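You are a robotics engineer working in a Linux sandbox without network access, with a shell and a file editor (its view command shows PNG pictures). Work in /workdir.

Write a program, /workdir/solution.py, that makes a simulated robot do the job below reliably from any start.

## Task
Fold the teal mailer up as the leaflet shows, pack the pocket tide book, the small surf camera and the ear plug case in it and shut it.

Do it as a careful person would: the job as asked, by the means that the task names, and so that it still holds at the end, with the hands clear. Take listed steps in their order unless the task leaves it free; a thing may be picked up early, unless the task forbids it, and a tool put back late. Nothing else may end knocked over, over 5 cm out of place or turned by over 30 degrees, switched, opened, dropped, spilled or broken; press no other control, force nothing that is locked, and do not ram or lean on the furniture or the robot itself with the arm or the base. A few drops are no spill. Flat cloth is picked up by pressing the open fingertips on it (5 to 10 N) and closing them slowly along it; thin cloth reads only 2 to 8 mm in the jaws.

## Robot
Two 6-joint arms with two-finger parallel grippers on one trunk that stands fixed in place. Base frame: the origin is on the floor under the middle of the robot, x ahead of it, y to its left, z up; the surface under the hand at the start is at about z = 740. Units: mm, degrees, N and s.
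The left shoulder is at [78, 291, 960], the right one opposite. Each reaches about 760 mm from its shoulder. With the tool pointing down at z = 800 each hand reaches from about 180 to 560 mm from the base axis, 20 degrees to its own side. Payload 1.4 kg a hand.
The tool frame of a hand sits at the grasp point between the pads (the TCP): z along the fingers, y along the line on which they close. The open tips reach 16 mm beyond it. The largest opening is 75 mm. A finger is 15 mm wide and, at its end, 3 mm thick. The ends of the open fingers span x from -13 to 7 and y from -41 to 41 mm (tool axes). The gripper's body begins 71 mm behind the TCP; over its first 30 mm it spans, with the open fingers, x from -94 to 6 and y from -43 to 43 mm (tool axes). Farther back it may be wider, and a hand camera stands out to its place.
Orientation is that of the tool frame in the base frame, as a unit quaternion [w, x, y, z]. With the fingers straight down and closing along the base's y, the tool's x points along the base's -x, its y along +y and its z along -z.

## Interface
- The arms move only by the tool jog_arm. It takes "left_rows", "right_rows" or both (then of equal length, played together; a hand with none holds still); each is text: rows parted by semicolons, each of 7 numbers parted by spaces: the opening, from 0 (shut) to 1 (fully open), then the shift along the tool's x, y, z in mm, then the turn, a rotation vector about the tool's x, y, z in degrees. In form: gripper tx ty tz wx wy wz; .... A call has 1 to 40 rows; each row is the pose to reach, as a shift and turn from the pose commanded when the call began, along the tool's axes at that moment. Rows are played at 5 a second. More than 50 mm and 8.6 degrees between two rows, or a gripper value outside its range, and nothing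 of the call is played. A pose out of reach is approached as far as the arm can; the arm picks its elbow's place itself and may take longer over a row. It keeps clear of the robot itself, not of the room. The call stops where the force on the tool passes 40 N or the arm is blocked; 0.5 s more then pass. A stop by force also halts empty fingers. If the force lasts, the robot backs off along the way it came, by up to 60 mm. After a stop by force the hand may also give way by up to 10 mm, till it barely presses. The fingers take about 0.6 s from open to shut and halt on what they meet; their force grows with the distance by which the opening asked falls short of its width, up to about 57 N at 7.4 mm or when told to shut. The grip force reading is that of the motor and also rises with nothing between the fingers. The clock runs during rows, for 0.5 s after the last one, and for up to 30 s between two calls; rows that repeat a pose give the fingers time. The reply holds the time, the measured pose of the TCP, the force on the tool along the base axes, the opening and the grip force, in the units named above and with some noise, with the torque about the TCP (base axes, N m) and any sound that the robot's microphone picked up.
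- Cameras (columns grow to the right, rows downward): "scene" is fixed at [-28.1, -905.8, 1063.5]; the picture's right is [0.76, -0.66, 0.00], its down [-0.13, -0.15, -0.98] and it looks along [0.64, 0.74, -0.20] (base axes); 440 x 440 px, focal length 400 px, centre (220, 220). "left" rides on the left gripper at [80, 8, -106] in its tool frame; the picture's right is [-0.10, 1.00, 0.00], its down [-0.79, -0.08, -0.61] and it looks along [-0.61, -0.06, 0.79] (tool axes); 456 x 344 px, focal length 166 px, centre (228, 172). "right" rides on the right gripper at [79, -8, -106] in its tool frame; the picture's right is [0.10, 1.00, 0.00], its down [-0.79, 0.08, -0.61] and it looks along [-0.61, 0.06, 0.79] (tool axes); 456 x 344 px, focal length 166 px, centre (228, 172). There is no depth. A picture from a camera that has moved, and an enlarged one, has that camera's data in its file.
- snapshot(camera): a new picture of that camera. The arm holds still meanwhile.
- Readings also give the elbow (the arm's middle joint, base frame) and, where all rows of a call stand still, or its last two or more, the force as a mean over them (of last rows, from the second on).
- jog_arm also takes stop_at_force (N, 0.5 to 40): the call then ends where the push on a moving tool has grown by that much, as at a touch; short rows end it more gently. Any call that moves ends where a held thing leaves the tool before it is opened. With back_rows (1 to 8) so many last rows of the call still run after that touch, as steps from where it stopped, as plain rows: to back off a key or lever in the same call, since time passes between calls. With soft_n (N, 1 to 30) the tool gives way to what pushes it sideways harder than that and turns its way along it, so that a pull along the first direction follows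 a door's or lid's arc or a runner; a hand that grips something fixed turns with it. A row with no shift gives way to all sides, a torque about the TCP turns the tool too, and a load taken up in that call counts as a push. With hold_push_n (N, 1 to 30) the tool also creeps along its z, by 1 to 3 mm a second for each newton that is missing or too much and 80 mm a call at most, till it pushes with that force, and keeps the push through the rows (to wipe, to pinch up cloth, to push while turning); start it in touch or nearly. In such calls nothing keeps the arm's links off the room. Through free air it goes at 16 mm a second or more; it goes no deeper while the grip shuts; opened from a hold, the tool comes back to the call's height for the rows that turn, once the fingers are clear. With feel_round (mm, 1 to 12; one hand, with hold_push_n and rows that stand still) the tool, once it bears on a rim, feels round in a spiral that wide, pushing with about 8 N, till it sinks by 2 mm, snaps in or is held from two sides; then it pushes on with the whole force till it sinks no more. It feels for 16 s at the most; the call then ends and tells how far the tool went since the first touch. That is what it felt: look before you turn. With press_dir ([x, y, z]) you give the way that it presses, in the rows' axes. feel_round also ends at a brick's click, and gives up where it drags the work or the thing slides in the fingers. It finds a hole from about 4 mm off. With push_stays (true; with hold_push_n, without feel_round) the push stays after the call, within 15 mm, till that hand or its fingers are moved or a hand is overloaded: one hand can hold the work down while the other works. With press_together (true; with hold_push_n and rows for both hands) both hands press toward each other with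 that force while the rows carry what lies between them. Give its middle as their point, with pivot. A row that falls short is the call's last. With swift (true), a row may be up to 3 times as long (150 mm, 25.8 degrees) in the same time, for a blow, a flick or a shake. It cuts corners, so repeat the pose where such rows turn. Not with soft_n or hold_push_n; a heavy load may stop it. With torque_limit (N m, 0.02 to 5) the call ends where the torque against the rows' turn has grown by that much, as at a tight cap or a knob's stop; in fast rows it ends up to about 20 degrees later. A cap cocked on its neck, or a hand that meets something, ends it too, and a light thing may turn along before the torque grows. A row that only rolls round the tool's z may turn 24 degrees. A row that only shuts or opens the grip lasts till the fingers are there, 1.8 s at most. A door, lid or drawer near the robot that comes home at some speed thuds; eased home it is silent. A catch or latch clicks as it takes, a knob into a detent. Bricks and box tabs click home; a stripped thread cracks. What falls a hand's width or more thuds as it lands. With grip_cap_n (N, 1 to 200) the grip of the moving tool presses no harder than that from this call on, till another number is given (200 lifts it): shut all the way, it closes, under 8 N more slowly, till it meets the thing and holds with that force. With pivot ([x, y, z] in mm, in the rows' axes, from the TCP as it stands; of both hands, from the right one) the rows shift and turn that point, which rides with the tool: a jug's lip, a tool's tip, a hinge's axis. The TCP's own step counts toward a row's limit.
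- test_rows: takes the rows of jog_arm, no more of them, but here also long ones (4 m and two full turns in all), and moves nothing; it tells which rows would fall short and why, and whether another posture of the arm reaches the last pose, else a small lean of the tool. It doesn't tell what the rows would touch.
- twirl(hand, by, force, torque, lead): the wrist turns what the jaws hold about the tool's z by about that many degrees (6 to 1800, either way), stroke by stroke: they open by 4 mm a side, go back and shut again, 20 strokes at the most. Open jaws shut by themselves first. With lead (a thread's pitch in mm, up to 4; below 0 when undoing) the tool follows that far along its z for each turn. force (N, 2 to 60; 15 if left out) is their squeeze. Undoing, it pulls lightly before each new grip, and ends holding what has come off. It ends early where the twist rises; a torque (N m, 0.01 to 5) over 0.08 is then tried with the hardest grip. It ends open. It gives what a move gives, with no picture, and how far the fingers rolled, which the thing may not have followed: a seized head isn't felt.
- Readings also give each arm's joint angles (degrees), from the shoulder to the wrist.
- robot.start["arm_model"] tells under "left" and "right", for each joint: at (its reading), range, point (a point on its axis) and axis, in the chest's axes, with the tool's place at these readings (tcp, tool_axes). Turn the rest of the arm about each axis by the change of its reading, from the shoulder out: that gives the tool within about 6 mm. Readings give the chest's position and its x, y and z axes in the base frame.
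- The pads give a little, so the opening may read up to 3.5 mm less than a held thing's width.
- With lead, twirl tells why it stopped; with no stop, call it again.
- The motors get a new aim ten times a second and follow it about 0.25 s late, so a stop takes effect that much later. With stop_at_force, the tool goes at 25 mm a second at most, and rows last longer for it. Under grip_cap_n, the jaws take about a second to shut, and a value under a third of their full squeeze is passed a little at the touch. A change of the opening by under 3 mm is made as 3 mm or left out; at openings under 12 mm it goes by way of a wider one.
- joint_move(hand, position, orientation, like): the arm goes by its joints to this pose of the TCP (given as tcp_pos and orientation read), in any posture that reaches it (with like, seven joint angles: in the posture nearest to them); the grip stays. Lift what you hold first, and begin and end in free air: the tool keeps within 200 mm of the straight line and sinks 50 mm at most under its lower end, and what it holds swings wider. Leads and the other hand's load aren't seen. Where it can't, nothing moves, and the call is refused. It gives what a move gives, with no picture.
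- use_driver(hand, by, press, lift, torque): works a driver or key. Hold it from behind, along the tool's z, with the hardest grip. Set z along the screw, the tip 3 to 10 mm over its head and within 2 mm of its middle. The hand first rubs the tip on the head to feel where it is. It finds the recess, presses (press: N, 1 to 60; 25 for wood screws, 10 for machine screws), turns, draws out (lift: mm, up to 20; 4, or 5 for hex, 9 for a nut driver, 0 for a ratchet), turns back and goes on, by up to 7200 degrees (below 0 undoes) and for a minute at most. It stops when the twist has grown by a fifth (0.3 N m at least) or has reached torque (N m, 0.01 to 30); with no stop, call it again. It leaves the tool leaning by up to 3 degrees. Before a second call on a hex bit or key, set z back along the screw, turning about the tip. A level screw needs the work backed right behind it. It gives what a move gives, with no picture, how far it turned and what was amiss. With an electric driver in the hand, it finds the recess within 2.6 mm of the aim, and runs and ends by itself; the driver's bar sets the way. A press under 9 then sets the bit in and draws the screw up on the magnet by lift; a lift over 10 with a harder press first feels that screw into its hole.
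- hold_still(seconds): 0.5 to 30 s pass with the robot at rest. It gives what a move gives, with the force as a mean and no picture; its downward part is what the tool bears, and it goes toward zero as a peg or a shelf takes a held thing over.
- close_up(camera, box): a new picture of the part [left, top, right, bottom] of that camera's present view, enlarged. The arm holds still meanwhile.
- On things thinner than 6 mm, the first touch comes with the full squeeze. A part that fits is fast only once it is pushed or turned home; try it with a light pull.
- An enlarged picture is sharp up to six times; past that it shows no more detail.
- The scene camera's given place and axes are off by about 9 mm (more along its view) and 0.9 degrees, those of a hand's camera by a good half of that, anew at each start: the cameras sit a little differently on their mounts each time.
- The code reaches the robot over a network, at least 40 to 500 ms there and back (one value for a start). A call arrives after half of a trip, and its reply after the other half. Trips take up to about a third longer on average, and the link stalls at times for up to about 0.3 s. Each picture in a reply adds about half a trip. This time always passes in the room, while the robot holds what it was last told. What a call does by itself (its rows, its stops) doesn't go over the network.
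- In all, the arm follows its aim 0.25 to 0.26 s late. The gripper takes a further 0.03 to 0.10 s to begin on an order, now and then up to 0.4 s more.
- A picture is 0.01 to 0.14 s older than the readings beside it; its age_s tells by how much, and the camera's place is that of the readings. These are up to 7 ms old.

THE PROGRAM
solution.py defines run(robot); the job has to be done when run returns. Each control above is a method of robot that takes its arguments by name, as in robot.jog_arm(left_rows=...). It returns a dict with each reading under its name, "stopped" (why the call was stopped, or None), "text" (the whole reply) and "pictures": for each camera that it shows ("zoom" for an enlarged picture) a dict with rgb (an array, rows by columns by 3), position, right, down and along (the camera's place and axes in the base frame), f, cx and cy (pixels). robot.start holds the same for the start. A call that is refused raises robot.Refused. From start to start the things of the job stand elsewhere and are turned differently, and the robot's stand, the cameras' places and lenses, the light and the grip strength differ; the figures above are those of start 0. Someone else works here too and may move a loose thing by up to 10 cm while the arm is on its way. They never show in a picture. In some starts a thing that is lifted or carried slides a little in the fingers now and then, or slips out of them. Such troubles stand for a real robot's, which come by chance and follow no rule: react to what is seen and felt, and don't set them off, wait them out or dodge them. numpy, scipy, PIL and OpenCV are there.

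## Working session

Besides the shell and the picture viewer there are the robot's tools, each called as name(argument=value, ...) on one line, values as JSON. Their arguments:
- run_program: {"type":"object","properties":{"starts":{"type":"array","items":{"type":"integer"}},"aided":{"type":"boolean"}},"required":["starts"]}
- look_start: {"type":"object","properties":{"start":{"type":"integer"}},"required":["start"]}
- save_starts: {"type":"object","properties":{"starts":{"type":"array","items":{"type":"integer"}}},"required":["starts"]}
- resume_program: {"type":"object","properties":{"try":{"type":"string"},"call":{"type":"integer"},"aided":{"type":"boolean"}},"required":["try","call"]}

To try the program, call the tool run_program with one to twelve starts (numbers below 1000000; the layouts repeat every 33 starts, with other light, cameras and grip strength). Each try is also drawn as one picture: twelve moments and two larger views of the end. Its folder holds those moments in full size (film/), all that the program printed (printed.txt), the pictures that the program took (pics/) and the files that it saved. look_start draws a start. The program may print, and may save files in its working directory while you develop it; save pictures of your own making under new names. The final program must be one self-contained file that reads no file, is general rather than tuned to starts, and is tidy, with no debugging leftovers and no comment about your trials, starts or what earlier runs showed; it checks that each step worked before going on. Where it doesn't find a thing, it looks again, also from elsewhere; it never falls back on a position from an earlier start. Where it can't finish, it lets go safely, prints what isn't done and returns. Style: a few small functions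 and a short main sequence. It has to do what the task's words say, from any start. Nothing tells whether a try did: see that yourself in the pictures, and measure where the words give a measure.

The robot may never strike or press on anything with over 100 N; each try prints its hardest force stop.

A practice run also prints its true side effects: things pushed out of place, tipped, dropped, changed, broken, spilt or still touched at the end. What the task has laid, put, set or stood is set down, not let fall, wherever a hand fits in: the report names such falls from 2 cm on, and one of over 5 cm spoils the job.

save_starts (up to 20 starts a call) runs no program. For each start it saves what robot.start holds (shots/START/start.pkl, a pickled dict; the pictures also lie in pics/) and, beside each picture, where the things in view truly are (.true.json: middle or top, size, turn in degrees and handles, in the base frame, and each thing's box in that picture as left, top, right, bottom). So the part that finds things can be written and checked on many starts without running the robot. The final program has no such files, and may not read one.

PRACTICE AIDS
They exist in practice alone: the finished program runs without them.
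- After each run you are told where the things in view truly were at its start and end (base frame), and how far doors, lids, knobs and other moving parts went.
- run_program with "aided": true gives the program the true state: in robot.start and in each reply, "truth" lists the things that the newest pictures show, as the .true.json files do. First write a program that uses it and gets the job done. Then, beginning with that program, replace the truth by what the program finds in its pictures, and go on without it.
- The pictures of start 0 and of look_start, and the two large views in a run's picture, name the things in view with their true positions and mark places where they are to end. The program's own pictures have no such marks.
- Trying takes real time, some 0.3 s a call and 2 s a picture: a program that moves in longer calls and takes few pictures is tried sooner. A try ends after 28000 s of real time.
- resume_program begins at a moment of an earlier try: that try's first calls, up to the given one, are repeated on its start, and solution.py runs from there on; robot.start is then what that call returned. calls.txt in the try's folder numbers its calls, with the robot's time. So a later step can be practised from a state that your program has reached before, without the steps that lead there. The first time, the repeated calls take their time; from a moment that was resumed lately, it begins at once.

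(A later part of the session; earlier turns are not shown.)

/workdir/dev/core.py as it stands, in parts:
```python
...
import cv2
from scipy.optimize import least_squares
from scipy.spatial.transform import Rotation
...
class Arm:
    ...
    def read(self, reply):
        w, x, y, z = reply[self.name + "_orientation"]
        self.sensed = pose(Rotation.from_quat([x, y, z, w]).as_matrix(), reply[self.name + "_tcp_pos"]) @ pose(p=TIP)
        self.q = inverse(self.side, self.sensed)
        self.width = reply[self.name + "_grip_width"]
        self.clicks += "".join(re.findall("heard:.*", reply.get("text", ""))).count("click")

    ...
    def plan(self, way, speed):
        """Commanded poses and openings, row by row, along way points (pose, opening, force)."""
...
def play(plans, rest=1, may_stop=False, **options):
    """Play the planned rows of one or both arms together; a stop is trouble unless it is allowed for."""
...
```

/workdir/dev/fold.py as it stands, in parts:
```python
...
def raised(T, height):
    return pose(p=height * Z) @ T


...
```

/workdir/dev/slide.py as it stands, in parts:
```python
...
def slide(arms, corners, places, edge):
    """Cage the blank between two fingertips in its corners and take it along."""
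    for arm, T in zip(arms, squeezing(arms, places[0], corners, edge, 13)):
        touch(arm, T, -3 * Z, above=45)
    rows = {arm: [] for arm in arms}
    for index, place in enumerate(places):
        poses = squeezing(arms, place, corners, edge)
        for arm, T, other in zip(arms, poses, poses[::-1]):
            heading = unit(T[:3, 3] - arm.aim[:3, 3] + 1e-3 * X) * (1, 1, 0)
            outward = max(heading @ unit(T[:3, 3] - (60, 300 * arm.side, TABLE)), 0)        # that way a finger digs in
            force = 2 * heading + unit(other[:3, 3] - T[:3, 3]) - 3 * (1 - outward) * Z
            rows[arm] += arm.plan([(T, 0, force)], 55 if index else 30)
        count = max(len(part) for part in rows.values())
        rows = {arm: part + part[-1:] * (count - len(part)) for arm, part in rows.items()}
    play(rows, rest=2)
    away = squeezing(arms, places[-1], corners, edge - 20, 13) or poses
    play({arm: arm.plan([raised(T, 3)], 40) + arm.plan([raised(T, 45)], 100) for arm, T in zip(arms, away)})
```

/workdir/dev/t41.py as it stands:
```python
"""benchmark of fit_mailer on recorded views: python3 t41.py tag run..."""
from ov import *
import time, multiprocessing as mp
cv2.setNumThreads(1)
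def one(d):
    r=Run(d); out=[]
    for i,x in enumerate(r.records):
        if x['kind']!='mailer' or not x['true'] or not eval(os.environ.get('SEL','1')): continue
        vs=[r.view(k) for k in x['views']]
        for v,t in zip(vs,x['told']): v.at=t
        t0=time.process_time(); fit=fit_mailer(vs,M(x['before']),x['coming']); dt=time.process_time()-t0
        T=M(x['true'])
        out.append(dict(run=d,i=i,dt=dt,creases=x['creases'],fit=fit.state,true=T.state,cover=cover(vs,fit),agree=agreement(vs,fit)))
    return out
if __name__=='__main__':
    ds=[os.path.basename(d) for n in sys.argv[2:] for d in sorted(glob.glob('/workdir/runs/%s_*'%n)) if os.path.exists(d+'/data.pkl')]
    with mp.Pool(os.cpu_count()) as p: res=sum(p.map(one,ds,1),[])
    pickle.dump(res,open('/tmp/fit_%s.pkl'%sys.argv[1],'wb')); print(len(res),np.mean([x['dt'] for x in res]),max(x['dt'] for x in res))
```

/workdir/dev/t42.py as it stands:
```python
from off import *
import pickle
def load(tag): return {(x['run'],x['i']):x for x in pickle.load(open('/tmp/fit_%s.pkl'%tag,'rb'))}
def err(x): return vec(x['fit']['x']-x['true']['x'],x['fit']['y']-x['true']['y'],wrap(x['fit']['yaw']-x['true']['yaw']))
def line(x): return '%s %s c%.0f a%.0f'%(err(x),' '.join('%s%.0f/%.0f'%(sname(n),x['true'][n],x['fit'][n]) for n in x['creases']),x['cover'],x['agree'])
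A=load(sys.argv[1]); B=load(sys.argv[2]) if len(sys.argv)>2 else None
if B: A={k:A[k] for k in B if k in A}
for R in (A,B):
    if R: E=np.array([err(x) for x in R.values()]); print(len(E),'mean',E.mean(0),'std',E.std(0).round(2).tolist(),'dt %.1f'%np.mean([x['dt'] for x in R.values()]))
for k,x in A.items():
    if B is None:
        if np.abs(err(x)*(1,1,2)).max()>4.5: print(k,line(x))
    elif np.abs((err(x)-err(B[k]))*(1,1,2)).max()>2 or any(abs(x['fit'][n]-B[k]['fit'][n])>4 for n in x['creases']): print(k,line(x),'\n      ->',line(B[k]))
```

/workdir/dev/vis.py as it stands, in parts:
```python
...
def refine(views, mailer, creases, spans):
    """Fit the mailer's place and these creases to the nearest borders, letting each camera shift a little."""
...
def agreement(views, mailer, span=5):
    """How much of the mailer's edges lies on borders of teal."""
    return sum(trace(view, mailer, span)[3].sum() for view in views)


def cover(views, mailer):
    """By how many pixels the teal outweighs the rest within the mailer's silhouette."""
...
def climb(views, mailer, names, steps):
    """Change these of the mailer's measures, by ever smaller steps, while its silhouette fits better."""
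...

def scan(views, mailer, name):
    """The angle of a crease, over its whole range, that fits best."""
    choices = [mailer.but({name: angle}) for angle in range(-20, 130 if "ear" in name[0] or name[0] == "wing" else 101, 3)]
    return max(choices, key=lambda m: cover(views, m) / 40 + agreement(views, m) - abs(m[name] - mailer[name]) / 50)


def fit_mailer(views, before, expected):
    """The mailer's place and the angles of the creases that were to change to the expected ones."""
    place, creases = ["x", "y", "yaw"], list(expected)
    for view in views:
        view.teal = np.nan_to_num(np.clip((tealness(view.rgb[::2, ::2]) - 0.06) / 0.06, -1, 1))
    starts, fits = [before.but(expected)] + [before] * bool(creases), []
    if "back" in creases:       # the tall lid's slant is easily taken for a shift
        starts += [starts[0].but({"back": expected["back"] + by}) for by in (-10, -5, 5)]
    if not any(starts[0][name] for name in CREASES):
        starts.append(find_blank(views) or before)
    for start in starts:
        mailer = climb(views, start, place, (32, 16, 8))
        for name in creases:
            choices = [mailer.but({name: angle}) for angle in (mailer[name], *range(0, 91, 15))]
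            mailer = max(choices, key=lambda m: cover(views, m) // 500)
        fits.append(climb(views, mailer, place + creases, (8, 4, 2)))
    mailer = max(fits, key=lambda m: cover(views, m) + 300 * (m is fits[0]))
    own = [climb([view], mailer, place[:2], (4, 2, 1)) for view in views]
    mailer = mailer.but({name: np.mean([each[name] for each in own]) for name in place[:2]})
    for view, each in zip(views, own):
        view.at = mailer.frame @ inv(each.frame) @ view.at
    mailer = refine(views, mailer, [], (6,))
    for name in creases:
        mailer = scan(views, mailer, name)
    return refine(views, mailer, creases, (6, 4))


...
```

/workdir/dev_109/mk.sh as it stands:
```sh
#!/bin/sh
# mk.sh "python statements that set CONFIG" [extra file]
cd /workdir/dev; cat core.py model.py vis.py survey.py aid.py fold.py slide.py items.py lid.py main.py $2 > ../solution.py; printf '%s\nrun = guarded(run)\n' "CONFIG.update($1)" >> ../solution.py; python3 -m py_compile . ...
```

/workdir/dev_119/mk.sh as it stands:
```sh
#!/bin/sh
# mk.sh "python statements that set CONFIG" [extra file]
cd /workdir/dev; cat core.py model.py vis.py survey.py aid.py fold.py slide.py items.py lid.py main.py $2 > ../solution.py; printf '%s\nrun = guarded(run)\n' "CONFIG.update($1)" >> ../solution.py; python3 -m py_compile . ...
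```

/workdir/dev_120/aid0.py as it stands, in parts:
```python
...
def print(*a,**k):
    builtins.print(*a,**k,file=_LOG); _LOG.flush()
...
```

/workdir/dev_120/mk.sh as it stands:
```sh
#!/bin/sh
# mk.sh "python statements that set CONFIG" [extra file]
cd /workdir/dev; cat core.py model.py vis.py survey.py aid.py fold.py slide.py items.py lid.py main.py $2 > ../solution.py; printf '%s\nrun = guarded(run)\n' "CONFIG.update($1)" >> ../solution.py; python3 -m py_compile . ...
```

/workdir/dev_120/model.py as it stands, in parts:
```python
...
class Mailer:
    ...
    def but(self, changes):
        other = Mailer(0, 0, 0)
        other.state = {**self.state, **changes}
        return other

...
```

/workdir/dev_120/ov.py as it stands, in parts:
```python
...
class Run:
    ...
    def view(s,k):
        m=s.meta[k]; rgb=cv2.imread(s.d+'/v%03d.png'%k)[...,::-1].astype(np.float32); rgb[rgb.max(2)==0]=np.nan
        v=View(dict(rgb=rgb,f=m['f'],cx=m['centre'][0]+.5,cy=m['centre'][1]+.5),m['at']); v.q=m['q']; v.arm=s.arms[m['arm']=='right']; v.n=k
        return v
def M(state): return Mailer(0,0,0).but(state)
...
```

```bash
cd /workdir/dev; python3 - <<'P'
s=open('vis.py').read()
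b='''    if "back" in creases:       # the tall lid's slant is easily taken for a shift
        starts += [starts[0].but({"back": expected["back"] + by}) for by in (-10, -5, 5)]
'''
s=s.replace(b,'')
a='''    own = [climb([view], mailer, place[:2], (4, 2, 1)) for view in views]
'''
c='''    mailer = polish(views, mailer, place + creases)
'''
s=s.replace(a,c+a)
a='''def scan(views, mailer, name):
'''
c='''def polish(views, mailer, names):
    """Change these measures all at once: a wall's slant and the mailer's place can make up for each other."""
    def moved(by):
        return mailer.but({name: mailer[name] + change for name, change in zip(names, by)})

    simplex = np.vstack([np.zeros(len(names)), np.diag([6, 6, 1] + [4] * (len(names) - 3))])
    return moved(minimize(lambda by: by @ by - cover(views, moved(by)), simplex[0], method="Nelder-Mead",
                          options={"initial_simplex": simplex, "maxfev": 250, "xatol": 0.5, "fatol": 30}).x)


'''
s=s.replace(a,c+a)
open('vis.py','w').write(s)
s=open('core.py').read()
open('core.py','w').write(s.replace('import least_squares','import least_squares, minimize'))
P
export SEL="x['creases'] in (['front','back'],['back'])" OMP_NUM_THREADS=1; python3 t41.py new3 131 120 115 111; python3 t42.py base2 new3; python3 t42.py new3
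```

```text
79 2.061272651746836 2.654196708999997
79 mean [ 0.1  0.4 -0.1] std [1.41, 3.3, 0.48] dt 1.9
79 mean [ 0.3  0.2 -0.2] std [1.34, 2.5, 0.42] dt 2.1
('131_start209', 10) [ 0.8  3.  -0.1] fr84/80 ba82/83 c118995 a228 
      -> [ 0.9 -0.6 -0.3] fr84/83 ba82/82 c120869 a298
('131_start210', 9) [ 0.6 -1.3 -0.2] fr84/83 ba84/84 c111619 a267 
      -> [ 0.8  0.8 -0.3] fr84/82 ba84/85 c111757 a262
('131_start213', 8) [ 0.5  8.2 -0.2] fr82/76 ba80/84 c128633 a154 
      -> [ 2.7  5.8 -0.4] fr82/81 ba80/81 c130379 a216
('131_start213', 9) [ 1.5 11.6 -0.3] fr87/71 ba77/81 c128068 a111 
      -> [2.1 7.2 0.1] fr87/85 ba77/78 c133584 a202
('131_start213', 10) [ 0.4 17.   2.6] fr88/72 ba75/80 c133598 a88 
      -> [-1.1  9.6 -2. ] fr88/81 ba75/78 c135617 a185
('131_start213', 11) [-3.3  4.8  0.1] fr89/85 ba74/76 c135597 a167 
      -> [-1.8  8.  -0.8] fr89/85 ba74/78 c133239 a141
('120_start50', 6) [ 0.2 -2.1 -0. ] ba87/86 c126753 a319 
      -> [ 0.1 -0.  -0.1] ba87/86 c126740 a320
('115_start104', 7) [-1.1 -2.1 -0.2] ba90/89 c121810 a299 
      -> [-1.4 -0.1 -0.3] ba90/90 c122032 a301
('111_start29', 10) [-3.7  1.6 -0.5] fr84/83 ba82/82 c113501 a230 
      -> [-2.3  6.1  0.1] fr84/81 ba82/84 c112291 a167
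('111_start67', 9) [-0.4  8.   0.3] fr84/75 ba80/84 c111588 a140 
      -> [ 0.2 -1.1 -0.5] fr84/82 ba80/81 c114305 a303
79 mean [ 0.3  0.2 -0.2] std [1.34, 2.5, 0.42] dt 2.1
('131_start213', 8) [ 2.7  5.8 -0.4] fr82/81 ba80/81 c130379 a216
('131_start213', 9) [2.1 7.2 0.1] fr87/85 ba77/78 c133584 a202
('131_start213', 10) [-1.1  9.6 -2. ] fr88/81 ba75/78 c135617 a185
('131_start213', 11) [-1.8  8.  -0.8] fr89/85 ba74/78 c133239 a141
('131_start214', 9) [ 1.7 -4.5  0.7] ba87/86 c128846 a263
('111_start29', 10) [-2.3  6.1  0.1] fr84/81 ba82/84 c112291 a167
('111_start71', 8) [-3.1  7.   0.2] fr84/81 ba82/84 c121348 a181
```

```bash
cd /workdir/dev; cat > t43.py <<'P'
from ov import *
import off, multiprocessing as mp
cv2.setNumThreads(1)
pol=off.polish
def one(d):
    r=Run(d); out=[]
    for i,x in enumerate(r.records):
        if x['kind']!='mailer' or not x['true'] or x['creases']!=['front','back']: continue
        vs=[r.view(k) for k in x['views']]; T=M(x['true']); row=[]
        def reset():
            for v,t in zip(vs,x['told']): v.at=t
        def rec(m): row.append((m['y']-T['y'],m['front']-T['front'],m['back']-T['back'],agreement(vs,m)))
        reset(); off.polish=lambda v,m,n:m
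        base=fit_mailer(vs,M(x['before']),x['coming']); rec(base)
        reset(); rec(refine(vs,base,x['creases'],(24,14,8,6,4)))
        reset(); off.polish=pol; b2=fit_mailer(vs,M(x['before']),x['coming']); rec(b2)
        ats=[v.at for v in vs]
        rec(refine(vs,b2,x['creases'],(12,8,6,4)))
        reset(); rec(refine(vs,b2,x['creases'],(16,10,6,4)))
        out.append((d,i,row))
    return out
if __name__=='__main__':
    ds=[os.path.basename(d) for n in sys.argv[1:] for d in sorted(glob.glob('/workdir/runs/%s_*'%n)) if os.path.exists(d+'/data.pkl')]
    with mp.Pool(2) as p: res=sum(p.map(one,ds,1),[])
    A=np.array([r for *_,r in res])
    print('rms',np.sqrt((A[...,:3]**2).mean(0)).tolist(),'max',np.abs(A[...,:3]).max(0).round().tolist(),A[...,3].mean(0),sep='\n')
    for d,i,row in res:
        if np.abs(np.array(row)[:,0]).max()>4.5: print(d,i,' | '.join('%.0f %.0f %.0f a%.0f'%r for r in row))
P
OMP_NUM_THREADS=1 python3 t43.py 131 120 115 111 | sed 's/\(\.[0-9][0-9]\)[0-9]*/\1/g'
```

```text
rms
[[4.10, 4.22, 1.42], [1.61, 1.50, 0.36], [3.03, 2.01, 1.06], [2.31, 1.49, 0.65], [1.36, 1.41, 0.41]]
max
[[17.0, 16.0, 5.0], [5.0, 4.0, 1.0], [10.0, 7.0, 3.0], [7.0, 2.0, 2.0], [5.0, 3.0, 2.0]]
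[230.5 251.9 243.9 250.  249.2]
131_start202 10 -5 3 -1 a153 | -2 -0 -0 a101 | -4 3 -1 a141 | -4 2 -1 a154 | -2 -0 -0 a102
131_start213 8 8 -7 3 a154 | 5 -1 1 a215 | 6 -1 1 a216 | 6 -1 1 a214 | 1 -1 0 a181
131_start213 9 12 -15 4 a111 | 0 -2 0 a242 | 7 -2 2 a202 | 7 -1 1 a204 | 0 -2 0 a240
131_start213 10 17 -16 5 a88 | 2 -3 0 a275 | 10 -7 3 a185 | 4 -1 1 a253 | 1 -3 0 a275
131_start213 11 5 -4 2 a167 | 1 -1 0 a207 | 8 -3 3 a141 | 3 -0 1 a203 | 2 -1 0 a210
111_start29 10 2 -1 1 a230 | 0 -1 -0 a253 | 6 -3 2 a167 | 4 -2 1 a251 | 0 -1 -0 a250
111_start67 9 8 -9 3 a140 | -2 -2 0 a307 | -1 -2 0 a303 | -1 -2 1 a309 | -2 -2 0 a308
111_start71 8 6 -3 3 a156 | 5 -1 0 a196 | 7 -3 2 a181 | 7 -1 1 a196 | 5 -1 0 a196
```

```bash
cd /workdir/dev; python3 - <<'P'
import re
s=open('vis.py').read()
i=s.index('def polish'); j=s.index('def scan(')
s=s[:i]+s[j:]
s=s.replace('''    mailer = polish(views, mailer, place + creases)
''','''    if {"back"} <= set(creases) <= {"back", "front"}:       # the outline alone may take the tall lid's slant for a shift
        return refine(views, mailer, creases, (24, 14, 8, 6, 4))
''')
open('vis.py','w').write(s)
s=open('core.py').read()
open('core.py','w').write(s.replace('import least_squares, minimize','import least_squares'))
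P
export SEL="x['creases'] in (['front','back'],['back'])" OMP_NUM_THREADS=1; python3 t41.py new4 131 120 115 111; python3 t42.py base2 new4; python3 t42.py new4
```

```text
79 0.9423167684810126 1.0996582999999944
79 mean [ 0.1  0.4 -0.1] std [1.41, 3.3, 0.48] dt 1.9
79 mean [ 0.5 -0.9 -0.2] std [1.15, 1.66, 0.37] dt 0.9
('131_start200', 9) [-0.7  2.3  0.3] fr85/84 ba82/83 c120143 a282 
      -> [-1.  -0.3  0.4] fr85/84 ba82/82 c121186 a301
('131_start205', 9) [0.8 2.1 0.1] fr84/83 ba82/82 c113411 a228 
      -> [0.7 0.  0.1] fr84/83 ba82/81 c114299 a233
('131_start209', 10) [ 0.8  3.  -0.1] fr84/80 ba82/83 c118995 a228 
      -> [ 1.3 -1.4 -0.3] fr84/83 ba82/82 c121014 a300
('131_start213', 8) [ 0.5  8.2 -0.2] fr82/76 ba80/84 c128633 a154 
      -> [ 2.5  5.3 -0.5] fr82/81 ba80/81 c130286 a217
('131_start213', 9) [ 1.5 11.6 -0.3] fr87/71 ba77/81 c128068 a111 
      -> [2.2 0.4 0.1] fr87/84 ba77/77 c134653 a241
('131_start213', 10) [ 0.4 17.   2.6] fr88/72 ba75/80 c133598 a88 
      -> [ 1.7  1.7 -0.3] fr88/86 ba75/75 c138794 a275
('131_start213', 11) [-3.3  4.8  0.1] fr89/85 ba74/76 c135597 a167 
      -> [-0.7  1.8  0. ] fr89/88 ba74/75 c136622 a210
('131_start214', 9) [ 2.2 -5.2  0.8] ba87/86 c128809 a267 
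      -> [ 0.8 -2.9  0.4] ba87/86 c128919 a259
('131_start214', 10) [0.2 0.6 0.5] fr83/82 ba82/83 c114155 a324 
      -> [-0.3 -1.7  0.6] fr83/82 ba82/83 c114395 a331
('131_start215', 7) [-0.3  2.3 -0.5] fr85/83 ba82/83 c108302 a293 
      -> [ 0.1  0.3 -0.4] fr85/84 ba82/82 c108314 a297
('120_start45', 8) [ 1.1 -1.3 -0.8] fr84/82 ba84/85 c106092 a229 
      -> [ 2.8 -2.2 -1.1] fr84/77 ba84/84 c102757 a156
('120_start50', 7) [-0.5  2.  -0.6] fr84/84 ba83/83 c109363 a159 
      -> [-0.3 -0.  -0.6] fr84/84 ba83/82 c109274 a165
('120_start82', 16) [ 2.  -0.8  0.5] ba87/87 c120379 a317 
      -> [ 1.6 -3.   0.5] ba87/87 c120166 a317
('120_start82', 17) [-1.3 -0.   0.2] fr84/83 ba80/81 c116118 a309 
      -> [-1.1 -2.2  0.2] fr84/83 ba80/80 c116158 a314
('115_start104', 8) [-2.2  1.6 -0.3] fr85/84 ba83/83 c112059 a267 
      -> [-1.4 -0.4 -0.2] fr85/84 ba83/83 c112930 a271
('115_start40', 7) [-0.9  3.1 -0.1] fr84/83 ba82/82 c116747 a324 
      -> [ 0.8  0.3 -0. ] fr84/83 ba82/81 c117212 a335
('111_start29', 10) [-3.7  1.6 -0.5] fr84/83 ba82/82 c113501 a230 
      -> [-0.4  0.5 -0.3] fr84/83 ba82/82 c114017 a253
('111_start30', 9) [-0.6  0.9 -0.2] fr83/82 ba83/83 c114437 a202 
      -> [ 0.1 -1.2 -0.2] fr83/82 ba83/83 c114140 a203
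('111_start67', 9) [-0.4  8.   0.3] fr84/75 ba80/84 c111588 a140 
      -> [-0.3 -1.9 -0.5] fr84/82 ba80/81 c114924 a307
('111_start71', 8) [-3.   6.5  0.2] fr84/80 ba82/85 c118276 a156 
      -> [-0.4  5.2 -0.4] fr84/83 ba82/83 c120268 a197
79 mean [ 0.5 -0.9 -0.2] std [1.15, 1.66, 0.37] dt 0.9
('131_start202', 10) [-0.  -6.  -0.3] fr84/88 ba78/78 c119160 a104
('131_start213', 8) [ 2.5  5.3 -0.5] fr82/81 ba80/81 c130286 a217
('111_start71', 8) [-0.4  5.2 -0.4] fr84/83 ba82/83 c120268 a197
```

```bash
cd /workdir/dev; python3 - <<'P'
s=open('vis.py').read()
s=s.replace('''        return refine(views, mailer, creases, (24, 14, 8, 6, 4))
''','''        mailer = refine(views, mailer, creases, (24, 14, 8))
''')
open('vis.py','w').write(s)
P
export SEL="x['creases'] in (['front','back'],['back'])" OMP_NUM_THREADS=1; python3 t41.py new5 131 120 115 111; python3 t42.py new4 new5; python3 t42.py new5
```

```text
79 2.440375253177216 3.073338868999997
79 mean [ 0.5 -0.9 -0.2] std [1.15, 1.66, 0.37] dt 0.9
79 mean [ 0.7 -1.5 -0.1] std [1.37, 1.99, 0.37] dt 2.4
('131_start202', 10) [-0.  -6.  -0.3] fr84/88 ba78/78 c119160 a104 
      -> [ 1.7 -8.1 -0.5] fr84/93 ba78/77 c119927 a212
('131_start214', 9) [ 0.8 -2.9  0.4] ba87/86 c128919 a259 
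      -> [ 0.8 -5.6  0.8] ba87/86 c129053 a267
('120_start45', 8) [ 2.8 -2.2 -1.1] fr84/77 ba84/84 c102757 a156 
      -> [ 1.8 -3.1 -0.7] fr84/82 ba84/84 c105789 a234
('111_start71', 8) [-0.4  5.2 -0.4] fr84/83 ba82/83 c120268 a197 
      -> [-1.8  1.5 -0.5] fr84/83 ba82/82 c120250 a157
79 mean [ 0.7 -1.5 -0.1] std [1.37, 1.99, 0.37] dt 2.4
('131_start202', 10) [ 1.7 -8.1 -0.5] fr84/93 ba78/77 c119927 a212
('131_start213', 8) [ 3.4  5.3 -0.3] fr82/81 ba80/81 c130131 a214
('131_start214', 9) [ 0.8 -5.6  0.8] ba87/86 c129053 a267
('120_start45', 7) [ 3.1 -4.8 -0.6] ba92/92 c121083 a265
```

```bash
cd /workdir/dev; python3 - <<'P'
s=open('vis.py').read()
s=s.replace('''        mailer = refine(views, mailer, creases, (24, 14, 8))
''','''        return refine(views, mailer, creases, (24, 14, 8, 6, 4))
''')
open('vis.py','w').write(s)
P
cd ..
awk '/^.stage 4 /{on=1} /^.stage 5 /{on=0} on' runs/131_start208/log.txt | cut -c1-190 | sed -n 5,20p; echo; awk '/^.stage 17 /{on=1} /^.stage 18 /{on=0} on' runs/131_start205/log.txt | grep -v "^\.t.* 9[0-9][0-9]\.[0-9]\] e\|^\.t.* 10[0-9][0-9]\.[0-9]\] e" | cut -c1-150; grep -h "share" runs/131_*/log.txt runs/120_*/log.txt | awk '{a[$2]=a[$2]" "$3} END{for(k in a)print k,a[k]}'
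```

```text
.t213 r[ 273.3 -382.8  975.6] e[ 3.3 -2.8  0.6] F[3. 0. 1.] w75
 see (456 123 -84) err(2 -1 -0)
stroke [457.5 122.3 -83.6] [429. 111.   0.]
.t217 l[506.3 277.4 788.5] e[-3.1 -0.7  2. ] F[-3.  1.  0.] w74
.t219 l[509.5 277.8 751.6] e[ 0.1 -0.3  0.1] F[1. 0. 3.] w0
.t221 l[509.1 277.5 750.9] e[-0.3 -0.6  9.4] F[ 3. -0. 10.] w0
  touch left -3.0 10.7
.t224 r[404.5 -30.4 788.4] e[-1.   3.   1.9] F[-3. -2.  0.] w75
.t226 r[402.6 -31.7 750.5] e[-2.9  1.7 -1. ] F[-0.  0.  2.] w0
.t228 r[400.2 -33.6 741.8] e[-5.4 -0.2  0.3] F[-4. -2.  6.] w0
  touch right -3.0 1.7
.t236 l[329.6 192.1 749.2] e[41.6 20.1  7.7] F[5. 4. 6.] w0 r[562.7  49.3 748.4] e[-7.3 -0.7  6.9] F[-7. -6.  0.] w0 M(441 78 -26 t0)
.t238 l[320.9 175.1 748.8] e[32.9  3.1  7.3] F[3. 5. 6.] w0 r[568.8  67.  749.7] e[-1.2 17.   8.2] F[ 4.  2. -0.] w0 M(442 69 -22 t0)
.t240 l[282.9 182.3 787.4] e[2.9 2.3 0.9] F[-2.  0. -3.] w0 r[575.5  40.7 781. ] e[-2.5 -1.3 -5.5] F[-1. -1. -2.] w0 M(440 66 -20 t0)
.t243 r[ 271.  -381.7  974.4] e[ 1.  -1.7 -0.6] F[ 3. -2.  2.] w0
.t246 l[ 375.6  147.  1003.9] e[ 1.6 -1.  -4.1] F[-0.  0. -2.] w0

.stage 17 1258.3
.t1263 r[ 315.  -401.   836.3] e[3.  1.7 2.3] F[ 1. -0.  0.] w75
  located camera [   0.5  319.6 -399.2   71.1]
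  err [-0.3  1.4] 0
.t1266 r[ 316.2 -398.4  835.1] e[-2.4  0.5  1.1] F[-2.  1.  0.] w75
  located camera [   0.6  319.6 -397.2   71.5]
  err [-0.3  3.4] 1
.t1268 r[ 321.1 -396.8  818.1] e[2.4 0.1 4.1] F[ 0. -1.  0.] w75
.t1270 r[ 315.4 -395.   766.5] e[-3.2  1.9 -1.5] F[0. 0. 2.] w75
.t1272 r[ 315.9 -395.2  747.7] e[-2.8  1.7  3.7] F[-1.  0.  5.] w75
.t1273 r[ 316.2 -395.   749.6] e[-2.4  1.9 -0.1] F[ 1. -1. -2.] w75
.t1276 r[ 317.  -395.6  750.2] e[-1.7  1.3  0.5] F[ 1. -1. -0.] w57
.t1277 r[ 320.  -397.4  759.4] e[ 1.3 -0.5 -0.6] F[ 1.  0. -3.] w57
.t1279 r[ 341.4 -339.9  771.3] e[-2.6  0.1 -2.7] F[-3.  1. -1.] w57
.t1280 r[ 340.5 -339.5  748.7] e[-3.5  0.5 -0.3] F[ 0. -0.  4.] w57
.t1281 r[ 340.7 -339.3  748.2] e[-3.3  0.7  4.2] F[-2. -0.  7.] w57
.t1283 r[ 340.4 -339.2  750. ] e[-3.6  0.8 -0.2] F[-0. -0. -1.] w57
.t1285 r[ 340.5 -339.1  750. ] e[-3.5  0.9 -0.2] F[-1.  0. -0.] w75
.t1286 r[ 343.4 -337.8  819.9] e[-0.6  2.2 -0.4] F[-2. -1. -1.] w75
AGAIN packing the camera
.t1291 l[385.6 121.8 956. ] e[-2.9 -1.2  1. ] F[-4.  3. -1.] w0
.t1294 l[435.8  78.3 887.9] e[-0.8 -0.5 -2.1] F[-3.  2. -0.] w0
  share camera 0.01 v75
.t1302 r[ 346.9 -340.1  837.3] e[ 2.9 -0.3  3.3] F[-0. -1.  0.] w75
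  located camera [   0.6  343.5 -337.4   90. ]
  err [-0.6  2.7] 0
.t1305 r[ 330.2 -338.9  810.3] e[-1.  -1.4 -1.5] F[ 2.  0. -0.] w75
.t1306 r[ 337.5 -337.7  765. ] e[-3.4 -0.2 -2.4] F[1. 0. 3.] w75
.t1308 r[ 340.7 -338.   746. ] e[-3.5 -0.6  2.1] F[-3. -1.  8.] w75
.t1310 r[ 341.5 -338.2  748.2] e[-2.7 -0.8  0.1] F[ 2.  0. -2.] w75
.t1312 r[ 341.6 -337.9  748.2] e[-2.6 -0.5  0.2] F[ 0. -1.  0.] w57
.t1313 r[ 343.5 -338.   759.4] e[-0.7 -0.5 -0.5] F[ 1. -0. -5.] w57
.t1314 r[ 341.7 -338.2  780.5] e[-2.6 -0.7 -1.5] F[-1.  1. -5.] w57
.t1318 r[421.9 127.4 819.2] e[ -3.6  -2.4 -10.1] F[-6. -7. -3.] w57
.t1321 r[424.8 129.8 755.9] e[-0.7 -0.  -1.4] F[ 2.  2. -0.] w57
.t1322 r[425.4 127.1 755. ] e[-5.6 -2.5  5.7] F[-3. -4.  2.] w57
.t1324 r[429.8 131.  755.9] e[-1.2  1.5  6.6] F[-0.  0.  1.] w67
.t1325 r[430.9 129.6 779.7] e[-0.  -0.   0.4] F[-3. -4. -2.] w67
.t1328 r[388.9 -66.6 857.6] e[-2.   0.3 -1.7] F[3. 3. 0.] w67
.t1330 r[ 273.9 -382.5  974. ] e[ 3.9 -2.5 -1. ] F[ 2.  0. -0.] w67
.t1343 r[ 269.4 -381.6  975. ] e[-0.6 -1.6  0. ] F[3. 0. 0.] w67
 see (449 101 -92) err(-1 1 -0)
.t1349 l[436.9  79.7 887.7] e[-0.2  0.  -2.3] F[-4.  4. -0.] w0
  share camera 0.92 v79
  in box [  9.7 -40.8  11. ] -180.0 0
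  in box [26.5 27.5 12. ] -134.0 0
  in box [-25.4  23.6  15. ] -91.0 0
OK packing the camera t1354
camera  0.91 0.85 0.94 0.01 0.92 0.83 0.97 0.88 0.99 0.88 0.89 0.89 0.99 0.95 1.23 0.86 1.22 0.99 1.14 0.96 0.02 0.89
book  0.71 0.70 0.76 0.68 0.00 0.73 0.74 0.72 0.73 0.66 0.76 0.66 0.77 0.72 0.72 0.71 0.73 0.78 0.70 0.74 0.68
case  0.74 0.71 0.81 0.75 0.74 0.63 0.75 0.70 0.77 0.69 0.71 0.75 0.79 0.73 0.72 0.78 0.73 0.69 0.72 0.74
```

```bash
cd /workdir; awk '/^.stage 4 /{on=1} /^.stage 5 /{on=0} on' runs/131_start208/log.txt | cut -c1-190 | sed -n 24,40p; for d in runs/131_*; do awk '/^.stage 4 /{on=1} /^.stage 5 /{on=0} on' $d/log.txt | grep "touch\| see" | awk '/touch/{printf "%s%s ", substr($2,1,1),$4} /see/{printf "%s %s %s ", $2,$3,$4}'; echo; done
```

```text
 see (439 57 -22) err(1 -0 -1)
stroke [439.6  56.3 -22.1] [424.   65.6  -0. ]
.t259 l[435.4 296.9 788.3] e[-3.8 -0.5  1.8] F[-3. -0.  0.] w0
.t260 l[436.7 296.8 753.6] e[-2.6 -0.6  2.1] F[-4. -1.  5.] w0
.t263 l[436.9 297.  752.9] e[-2.3 -0.4 11.4] F[-1.  1. 11.] w0
  touch left -3.0 12.9
.t266 r[549.8 -58.1 788.4] e[-1.8  5.6  1.9] F[-4. -2. -0.] w0
.t267 r[549.4 -60.3 751.1] e[-2.3  3.4 -0.4] F[-3. -1.  2.] w0
.t269 r[546.1 -62.  742.8] e[-5.6  1.7  1.3] F[-5. -3.  6.] w0
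  touch right -3.0 1.2
.t273 l[377.9 285.6 749.9] e[0. 0. 0.] F[1. 1. 0.] w10(9.9 g0) r[567.4  19.8 749.1] e[0. 0. 0.] F[2. 1. 0.] w0 M(429 54 -11 t0) |stopped in row 17 (left hand): the force on the tool passed i
TROUBLE bring_blank stopped in row 17 (left hand): the force on the tool passed its limit at 40 N (the readings are from after the stop); the commanded pose is now the measured one
AGAIN placing the blank
.t275 r[567.4  19.7 749. ] e[-0.  -0.1 -0.1] F[ 2.  2. -1.] w0
.t276 r[567.7  21.  749.3] e[0.3 1.3 0.3] F[1. 0. 0.] w0
.t277 r[559.7  17.  754.1] e[-2.  -1.1 -5.1] F[ 5.  3. -1.] w0
.t279 r[544.8   8.8 816.5] e[-0.9 -1.5 -0.9] F[ 6.  4. -1.] w0
(402 -26 -48) l5.5 r4.2 (418 87 -23) l5.1 r4.3 (411 66 -9) l6.0 r3.9 (416 74 -6) 
(521 -10 124) l3.7 r5.0 (468 79 18) l3.0 r4.2 (478 60 14) l2.7 r4.1 (481 51 8) 
(314 41 -75) l7.8 r1.4 (378 93 -29) l8.0 r3.0 (385 61 -11) l8.5 r3.0 (395 66 -6) 
(374 -28 -22) l6.4 r6.6 (405 59 -13) l4.6 r5.2 (414 62 -10) l4.5 r4.7 (420 72 -6) l7.4 r4.2 (409 76 -0) 
(397 -67 -76) l6.5 r3.7 (423 98 -19) l5.7 r5.5 (416 77 -6) l6.3 r5.7 (414 85 -3) 
(456 123 -84) l10.7 r1.7 (439 57 -22) l12.9 r1.2 (428 45 -13) (428 45 -13) 
(403 209 -133) l6.6 r7.3 (402 113 -103) l7.3 r7.6 (398 68 -30) l5.3 r4.5 (413 99 -19) l5.1 r3.6 (412 79 -6) 
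(282 -6 -72) l5.3 r5.3 (428 100 -18) l5.5 r6.8 (416 78 -6) l6.0 r6.8 (417 80 -5) 
(393 9 -119) l5.1 r6.1 (418 93 -18) l6.3 r3.7 (406 67 -5) 
(377 -41 -69) l3.0 r2.8 (417 98 -18) l2.5 r4.2 (411 73 -5) 
(473 129 -150) l3.1 r7.3 (452 89 -118) l4.5 r6.4 (486 33 -85) l3.2 r5.8 (485 5 -20) l4.9 r3.3 (485 15 -17) l5.0 r3.1 (487 22 -10) 
(470 124 55) l5.3 r6.7 (404 129 9) l5.8 r6.6 (407 87 0) 
```

```bash
cd /workdir/dev; python3 - <<'P'
s=open('slide.py').read()
a='''    rows = {arm: [] for arm in arms}
'''
b='''    level = {arm: max((arm.at - arm.aim)[2, 3] - 4, 0) for arm in arms}       # where the table felt higher than reckoned
'''
assert a in s
s=s.replace(a,b+a)
a='arm.plan([(T, 0, force)], 55 if index else 30)'
assert a in s
s=s.replace(a,'arm.plan([(raised(T, level[arm]), 0, force)], 55 if index else 30)')
a='arm.plan([raised(T, 3)], 40)'
assert a in s
s=s.replace(a,'arm.plan([raised(T, 3 + level[arm])], 40)')
s=s.replace('''    play({arm: arm.plan([raised(T, 3 + level[arm])], 40) + arm.plan([raised(T, 45)], 100) for arm, T in zip(arms, away)})''','''    play({arm: arm.plan([raised(T, 3 + level[arm])], 40) + arm.plan([raised(T, 45)], 100)
          for arm, T in zip(arms, away)})''')
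open('slide.py','w').write(s)
P
./mk.sh ''
```

```text
(no output)
```

run_program(starts=[216,227,228,230,217,218,219,220,231,232,234,236], aided=true)

```text
start 216: the program ran to its end; ended at 1882 s after 1000 calls; force stops 0; side effects: none; picture: runs/132_start216/film.png
truly, at the start (base frame, mm): teal mailer middle [433.0, 79.0, 741.0], turned 175.0 degrees; pocket tide book middle [633.0, 312.0, 748.0], turned 135.0 degrees; teal mailer inside top [432.0, 75.0, 743.0], turned 175.0 degrees; small surf camera middle [420.0, -291.0, 752.0], turned 172.0 degrees; ear plug case middle [297.0, 305.0, 749.0], turned -176.0 degrees; teal mailer right back ear middle [315.0, 4.0, 741.0], turned to 0.0 degrees (shut 90.0, open 0.0); teal mailer right lid wing middle [316.0, -82.0, 741.0], turned to 0.0 degrees (shut 90.0, open 0.0); teal mailer right wall top middle [276.0, 92.0, 741.0], turned to -0.0 degrees (shut 90.0, open 0.0); teal mailer right inner wall middle [242.0, 95.0, 741.0], turned to -0.0 degrees (shut 90.0, open 0.0); teal mailer right outer wall middle [311.0, 89.0, 741.0], turned to -0.0 degrees (shut 90.0, open 0.0); teal mailer right front ear middle [329.0, 172.0, 741.0], turned to -0.0 degrees (shut 90.0, open 0.0); teal mailer back wall middle [426.0, -7.0, 741.0], turned to -0.0 degrees (shut 90.0, open 0.0); teal mailer lid middle [418.0, -90.0, 741.0], turned to -0.0 degrees (shut 90.0, open 0.0); teal mailer front wall middle [440.0, 164.0, 741.0], turned to 0.0 degrees (shut 90.0, open 0.0); teal mailer tuck flap middle [412.0, -170.0, 741.0], turned to -0.0 degrees (shut 90.0, open 0.0); teal mailer left lid wing middle [521.0, -99.0, 741.0], turned to 0.0 degrees (shut 90.0, open 0.0)
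truly, at the end (base frame, mm): teal mailer middle [437.0, 95.0, 741.0], turned -94.0 degrees; pocket tide book middle [440.0, 49.0, 751.0], turned 180.0 degrees; teal mailer inside top [441.0, 95.0, 743.0], turned -94.0 degrees; ear plug case middle [464.0, 122.0, 752.0], turned 137.0 degrees; teal mailer left wall top middle [442.0, 183.0, 805.0], turned to 88.8 degrees (shut 90.0, open 0.0); teal mailer left outer wall middle [442.0, 186.0, 773.0], turned to 89.6 degrees (shut 90.0, open 0.0); teal mailer left inner wall middle [442.0, 179.0, 774.0], turned to 90.6 degrees (shut 90.0, open 0.0); teal mailer left lid wing middle [443.0, 171.0, 779.0], turned to 97.1 degrees (shut 90.0, open 0.0); teal mailer front wall middle [383.0, 98.0, 773.0], turned to 89.3 degrees (shut 90.0, open 0.0); teal mailer tuck flap middle [386.0, 98.0, 772.0], turned to 88.3 degrees (shut 90.0, open 0.0); teal mailer lid middle [437.0, 95.0, 802.0], turned to 91.3 degrees (shut 90.0, open 0.0); teal mailer back wall middle [490.0, 92.0, 773.0], turned to 91.1 degrees (shut 90.0, open 0.0); teal mailer right wall top middle [431.0, 7.0, 805.0], turned to 89.4 degrees (shut 90.0, open 0.0); teal mailer right lid wing middle [433.0, 17.0, 779.0], turned to 93.7 degrees (shut 90.0, open 0.0)
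truly, parts that move: teal mailer right back ear turns from 90 (shut) to 0 (open) degrees: 0 at the start, -49.4 to 153.1 on the way, 89.5 at the end; teal mailer right lid wing turns from 90 (shut) to 0 (open) degrees: 0 at the start, -1.1 to 157.6 on the way, 93.7 at the end; teal mailer right wall top turns from 90 (shut) to 0 (open) degrees: -0 at the start, -0 to 95.7 on the way, 89.4 at the end; teal mailer right inner wall turns from 90 (shut) to 0 (open) degrees: -0 at the start, -0.1 to 111.1 on the way, 90 at the end; teal mailer right outer wall turns from 90 (shut) to 0 (open) degrees: -0 at the start, -0 to 90.4 on the way, 89.6 at the end; teal mailer right front ear turns from 90 (shut) to 0 (open) degrees: -0 at the start, -13.5 to 154.6 on the way, 89.5 at the end; teal mailer back wall turns from 90 (shut) to 0 (open) degrees: -0 at the start, -0.1 to 152.3 on the way, 91.1 at the end; teal mailer lid turns from 90 (shut) to 0 (open) degrees: -0 at the start, -10.8 to 91.4 on the way, 91.3 at the end
The mailer is folded, packed and shut.

start 227: the program ran to its end; ended at 1604 s after 867 calls; force stops 1, the hardest at 40 N; side effects: none; picture: runs/132_start227/film.png
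truly, at the start (base frame, mm): teal mailer middle [320.0, 195.0, 741.0], turned 46.0 degrees; pocket tide book middle [513.0, 449.0, 748.0], turned 33.0 degrees; teal mailer inside top [318.0, 198.0, 743.0], turned 46.0 degrees; small surf camera middle [305.0, -157.0, 752.0], turned 69.0 degrees; ear plug case middle [332.0, 451.0, 749.0], turned 63.0 degrees; teal mailer left front ear middle [304.0, 57.0, 741.0], turned to -0.0 degrees (shut 90.0, open 0.0); teal mailer left wall top middle [211.0, 82.0, 741.0], turned to 0.0 degrees (shut 90.0, open 0.0); teal mailer left inner wall middle [187.0, 57.0, 741.0], turned to 0.0 degrees (shut 90.0, open 0.0); teal mailer left outer wall middle [235.0, 107.0, 741.0], turned to -0.0 degrees (shut 90.0, open 0.0); teal mailer right back ear middle [337.0, 334.0, 741.0], turned to 0.0 degrees (shut 90.0, open 0.0); teal mailer right lid wing middle [270.0, 387.0, 741.0], turned to 0.0 degrees (shut 90.0, open 0.0); teal mailer front wall middle [382.0, 136.0, 741.0], turned to 0.0 degrees (shut 90.0, open 0.0); teal mailer back wall middle [259.0, 255.0, 741.0], turned to -0.0 degrees (shut 90.0, open 0.0); teal mailer left back ear middle [183.0, 173.0, 741.0], turned to 0.0 degrees (shut 90.0, open 0.0); teal mailer lid middle [198.0, 313.0, 741.0], turned to -0.0 degrees (shut 90.0, open 0.0); teal mailer right outer wall middle [406.0, 283.0, 741.0], turned to -0.0 degrees (shut 90.0, open 0.0)
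truly, at the end (base frame, mm): teal mailer middle [440.0, 128.0, 741.0], turned -90.0 degrees; teal mailer inside top [444.0, 128.0, 743.0], turned -90.0 degrees; small surf camera middle [417.0, 153.0, 755.0], turned 91.0 degrees; teal mailer left wall top middle [440.0, 216.0, 805.0], turned to 90.0 degrees (shut 90.0, open 0.0); teal mailer left front ear middle [409.0, 216.0, 772.0], turned to 89.5 degrees (shut 90.0, open 0.0); teal mailer left outer wall middle [440.0, 219.0, 773.0], turned to 89.6 degrees (shut 90.0, open 0.0); teal mailer left inner wall middle [440.0, 212.0, 774.0], turned to 89.4 degrees (shut 90.0, open 0.0); teal mailer left back ear middle [470.0, 216.0, 771.0], turned to 89.5 degrees (shut 90.0, open 0.0); teal mailer front wall middle [386.0, 128.0, 773.0], turned to 89.3 degrees (shut 90.0, open 0.0); teal mailer tuck flap middle [389.0, 128.0, 772.0], turned to 88.2 degrees (shut 90.0, open 0.0); teal mailer lid middle [441.0, 128.0, 802.0], turned to 91.4 degrees (shut 90.0, open 0.0); leaflet middle [625.0, -259.0, 873.0], turned -109.0 degrees; teal mailer back wall middle [494.0, 128.0, 773.0], turned to 91.1 degrees (shut 90.0, open 0.0); teal mailer right wall top middle [441.0, 41.0, 805.0], turned to 89.8 degrees (shut 90.0, open 0.0); teal mailer right front ear middle [410.0, 41.0, 772.0], turned to 89.5 degrees (shut 90.0, open 0.0); teal mailer right lid wing middle [442.0, 48.0, 779.0], turned to 89.1 degrees (shut 90.0, open 0.0)
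truly, parts that move: teal mailer left front ear turns from 90 (shut) to 0 (open) degrees: -0 at the start, -9.6 to 157.7 on the way, 89.5 at the end; teal mailer left wall top turns from 90 (shut) to 0 (open) degrees: 0 at the start, -0.1 to 98.5 on the way, 90 at the end; teal mailer left inner wall turns from 90 (shut) to 0 (open) degrees: 0 at the start, -0.1 to 106.6 on the way, 89.4 at the end; teal mailer left outer wall turns from 90 (shut) to 0 (open) degrees: -0 at the start, -0 to 90.5 on the way, 89.6 at the end; teal mailer right back ear turns from 90 (shut) to 0 (open) degrees: 0 at the start, -52.2 to 163.2 on the way, 89.5 at the end; teal mailer right lid wing turns from 90 (shut) to 0 (open) degrees: 0 at the start, -1.6 to 154.3 on the way, 89.1 at the end; teal mailer front wall turns from 90 (shut) to 0 (open) degrees: 0 at the start, 0 to 141.1 on the way, 89.3 at the end; teal mailer back wall turns from 90 (shut) to 0 (open) degrees: -0 at the start, -0.1 to 153.1 on the way, 91.1 at the end
The mailer is folded, packed and shut.

start 228: the program ran to its end; ended at 1501 s after 861 calls; force stops 0; side effects: none; picture: runs/132_start228/film.png
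truly, at the start (base frame, mm): teal mailer middle [483.0, 96.0, 741.0], turned 152.0 degrees; pocket tide book middle [563.0, 404.0, 748.0], turned -107.0 degrees; teal mailer inside top [481.0, 93.0, 743.0], turned 152.0 degrees; small surf camera middle [270.0, -205.0, 752.0], turned 107.0 degrees; ear plug case middle [572.0, 274.0, 749.0], turned -31.0 degrees; teal mailer right lid wing middle [313.0, -6.0, 741.0], turned to 0.0 degrees (shut 90.0, open 0.0); teal mailer tuck flap middle [366.0, -124.0, 741.0], turned to -0.0 degrees (shut 90.0, open 0.0); teal mailer lid middle [404.0, -54.0, 741.0], turned to -0.0 degrees (shut 90.0, open 0.0); teal mailer right inner wall middle [314.0, 186.0, 741.0], turned to 0.0 degrees (shut 90.0, open 0.0); teal mailer right back ear middle [345.0, 74.0, 741.0], turned to 0.0 degrees (shut 90.0, open 0.0); teal mailer right wall top middle [344.0, 170.0, 741.0], turned to 0.0 degrees (shut 90.0, open 0.0); teal mailer right outer wall middle [375.0, 154.0, 741.0], turned to -0.0 degrees (shut 90.0, open 0.0); teal mailer right front ear middle [424.0, 223.0, 741.0], turned to -0.0 degrees (shut 90.0, open 0.0); teal mailer back wall middle [443.0, 21.0, 741.0], turned to -0.0 degrees (shut 90.0, open 0.0); teal mailer left lid wing middle [495.0, -102.0, 741.0], turned to 0.0 degrees (shut 90.0, open 0.0); teal mailer front wall middle [523.0, 172.0, 741.0], turned to 0.0 degrees (shut 90.0, open 0.0)
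truly, at the end (base frame, mm): teal mailer middle [451.0, 115.0, 741.0], turned -92.0 degrees; teal mailer inside top [455.0, 115.0, 743.0], turned -92.0 degrees; small surf camera middle [433.0, 140.0, 755.0], turned 87.0 degrees; teal mailer left wall top middle [454.0, 203.0, 805.0], turned to 89.7 degrees (shut 90.0, open 0.0); teal mailer left front ear middle [423.0, 204.0, 772.0], turned to 89.5 degrees (shut 90.0, open 0.0); teal mailer left outer wall middle [454.0, 206.0, 773.0], turned to 89.6 degrees (shut 90.0, open 0.0); teal mailer left inner wall middle [454.0, 199.0, 774.0], turned to 89.6 degrees (shut 90.0, open 0.0); teal mailer left back ear middle [484.0, 201.0, 771.0], turned to 89.5 degrees (shut 90.0, open 0.0); teal mailer front wall middle [396.0, 117.0, 773.0], turned to 89.2 degrees (shut 90.0, open 0.0); teal mailer tuck flap middle [399.0, 117.0, 772.0], turned to 88.3 degrees (shut 90.0, open 0.0); teal mailer lid middle [451.0, 115.0, 802.0], turned to 91.3 degrees (shut 90.0, open 0.0); teal mailer back wall middle [504.0, 113.0, 773.0], turned to 91.2 degrees (shut 90.0, open 0.0); teal mailer right wall top middle [447.0, 27.0, 805.0], turned to 88.9 degrees (shut 90.0, open 0.0); teal mailer right front ear middle [417.0, 28.0, 772.0], turned to 89.5 degrees (shut 90.0, open 0.0); teal mailer right lid wing middle [449.0, 37.0, 779.0], turned to 93.3 degrees (shut 90.0, open 0.0); teal mailer right inner wall middle [448.0, 31.0, 774.0], turned to 90.5 degrees (shut 90.0, open 0.0)
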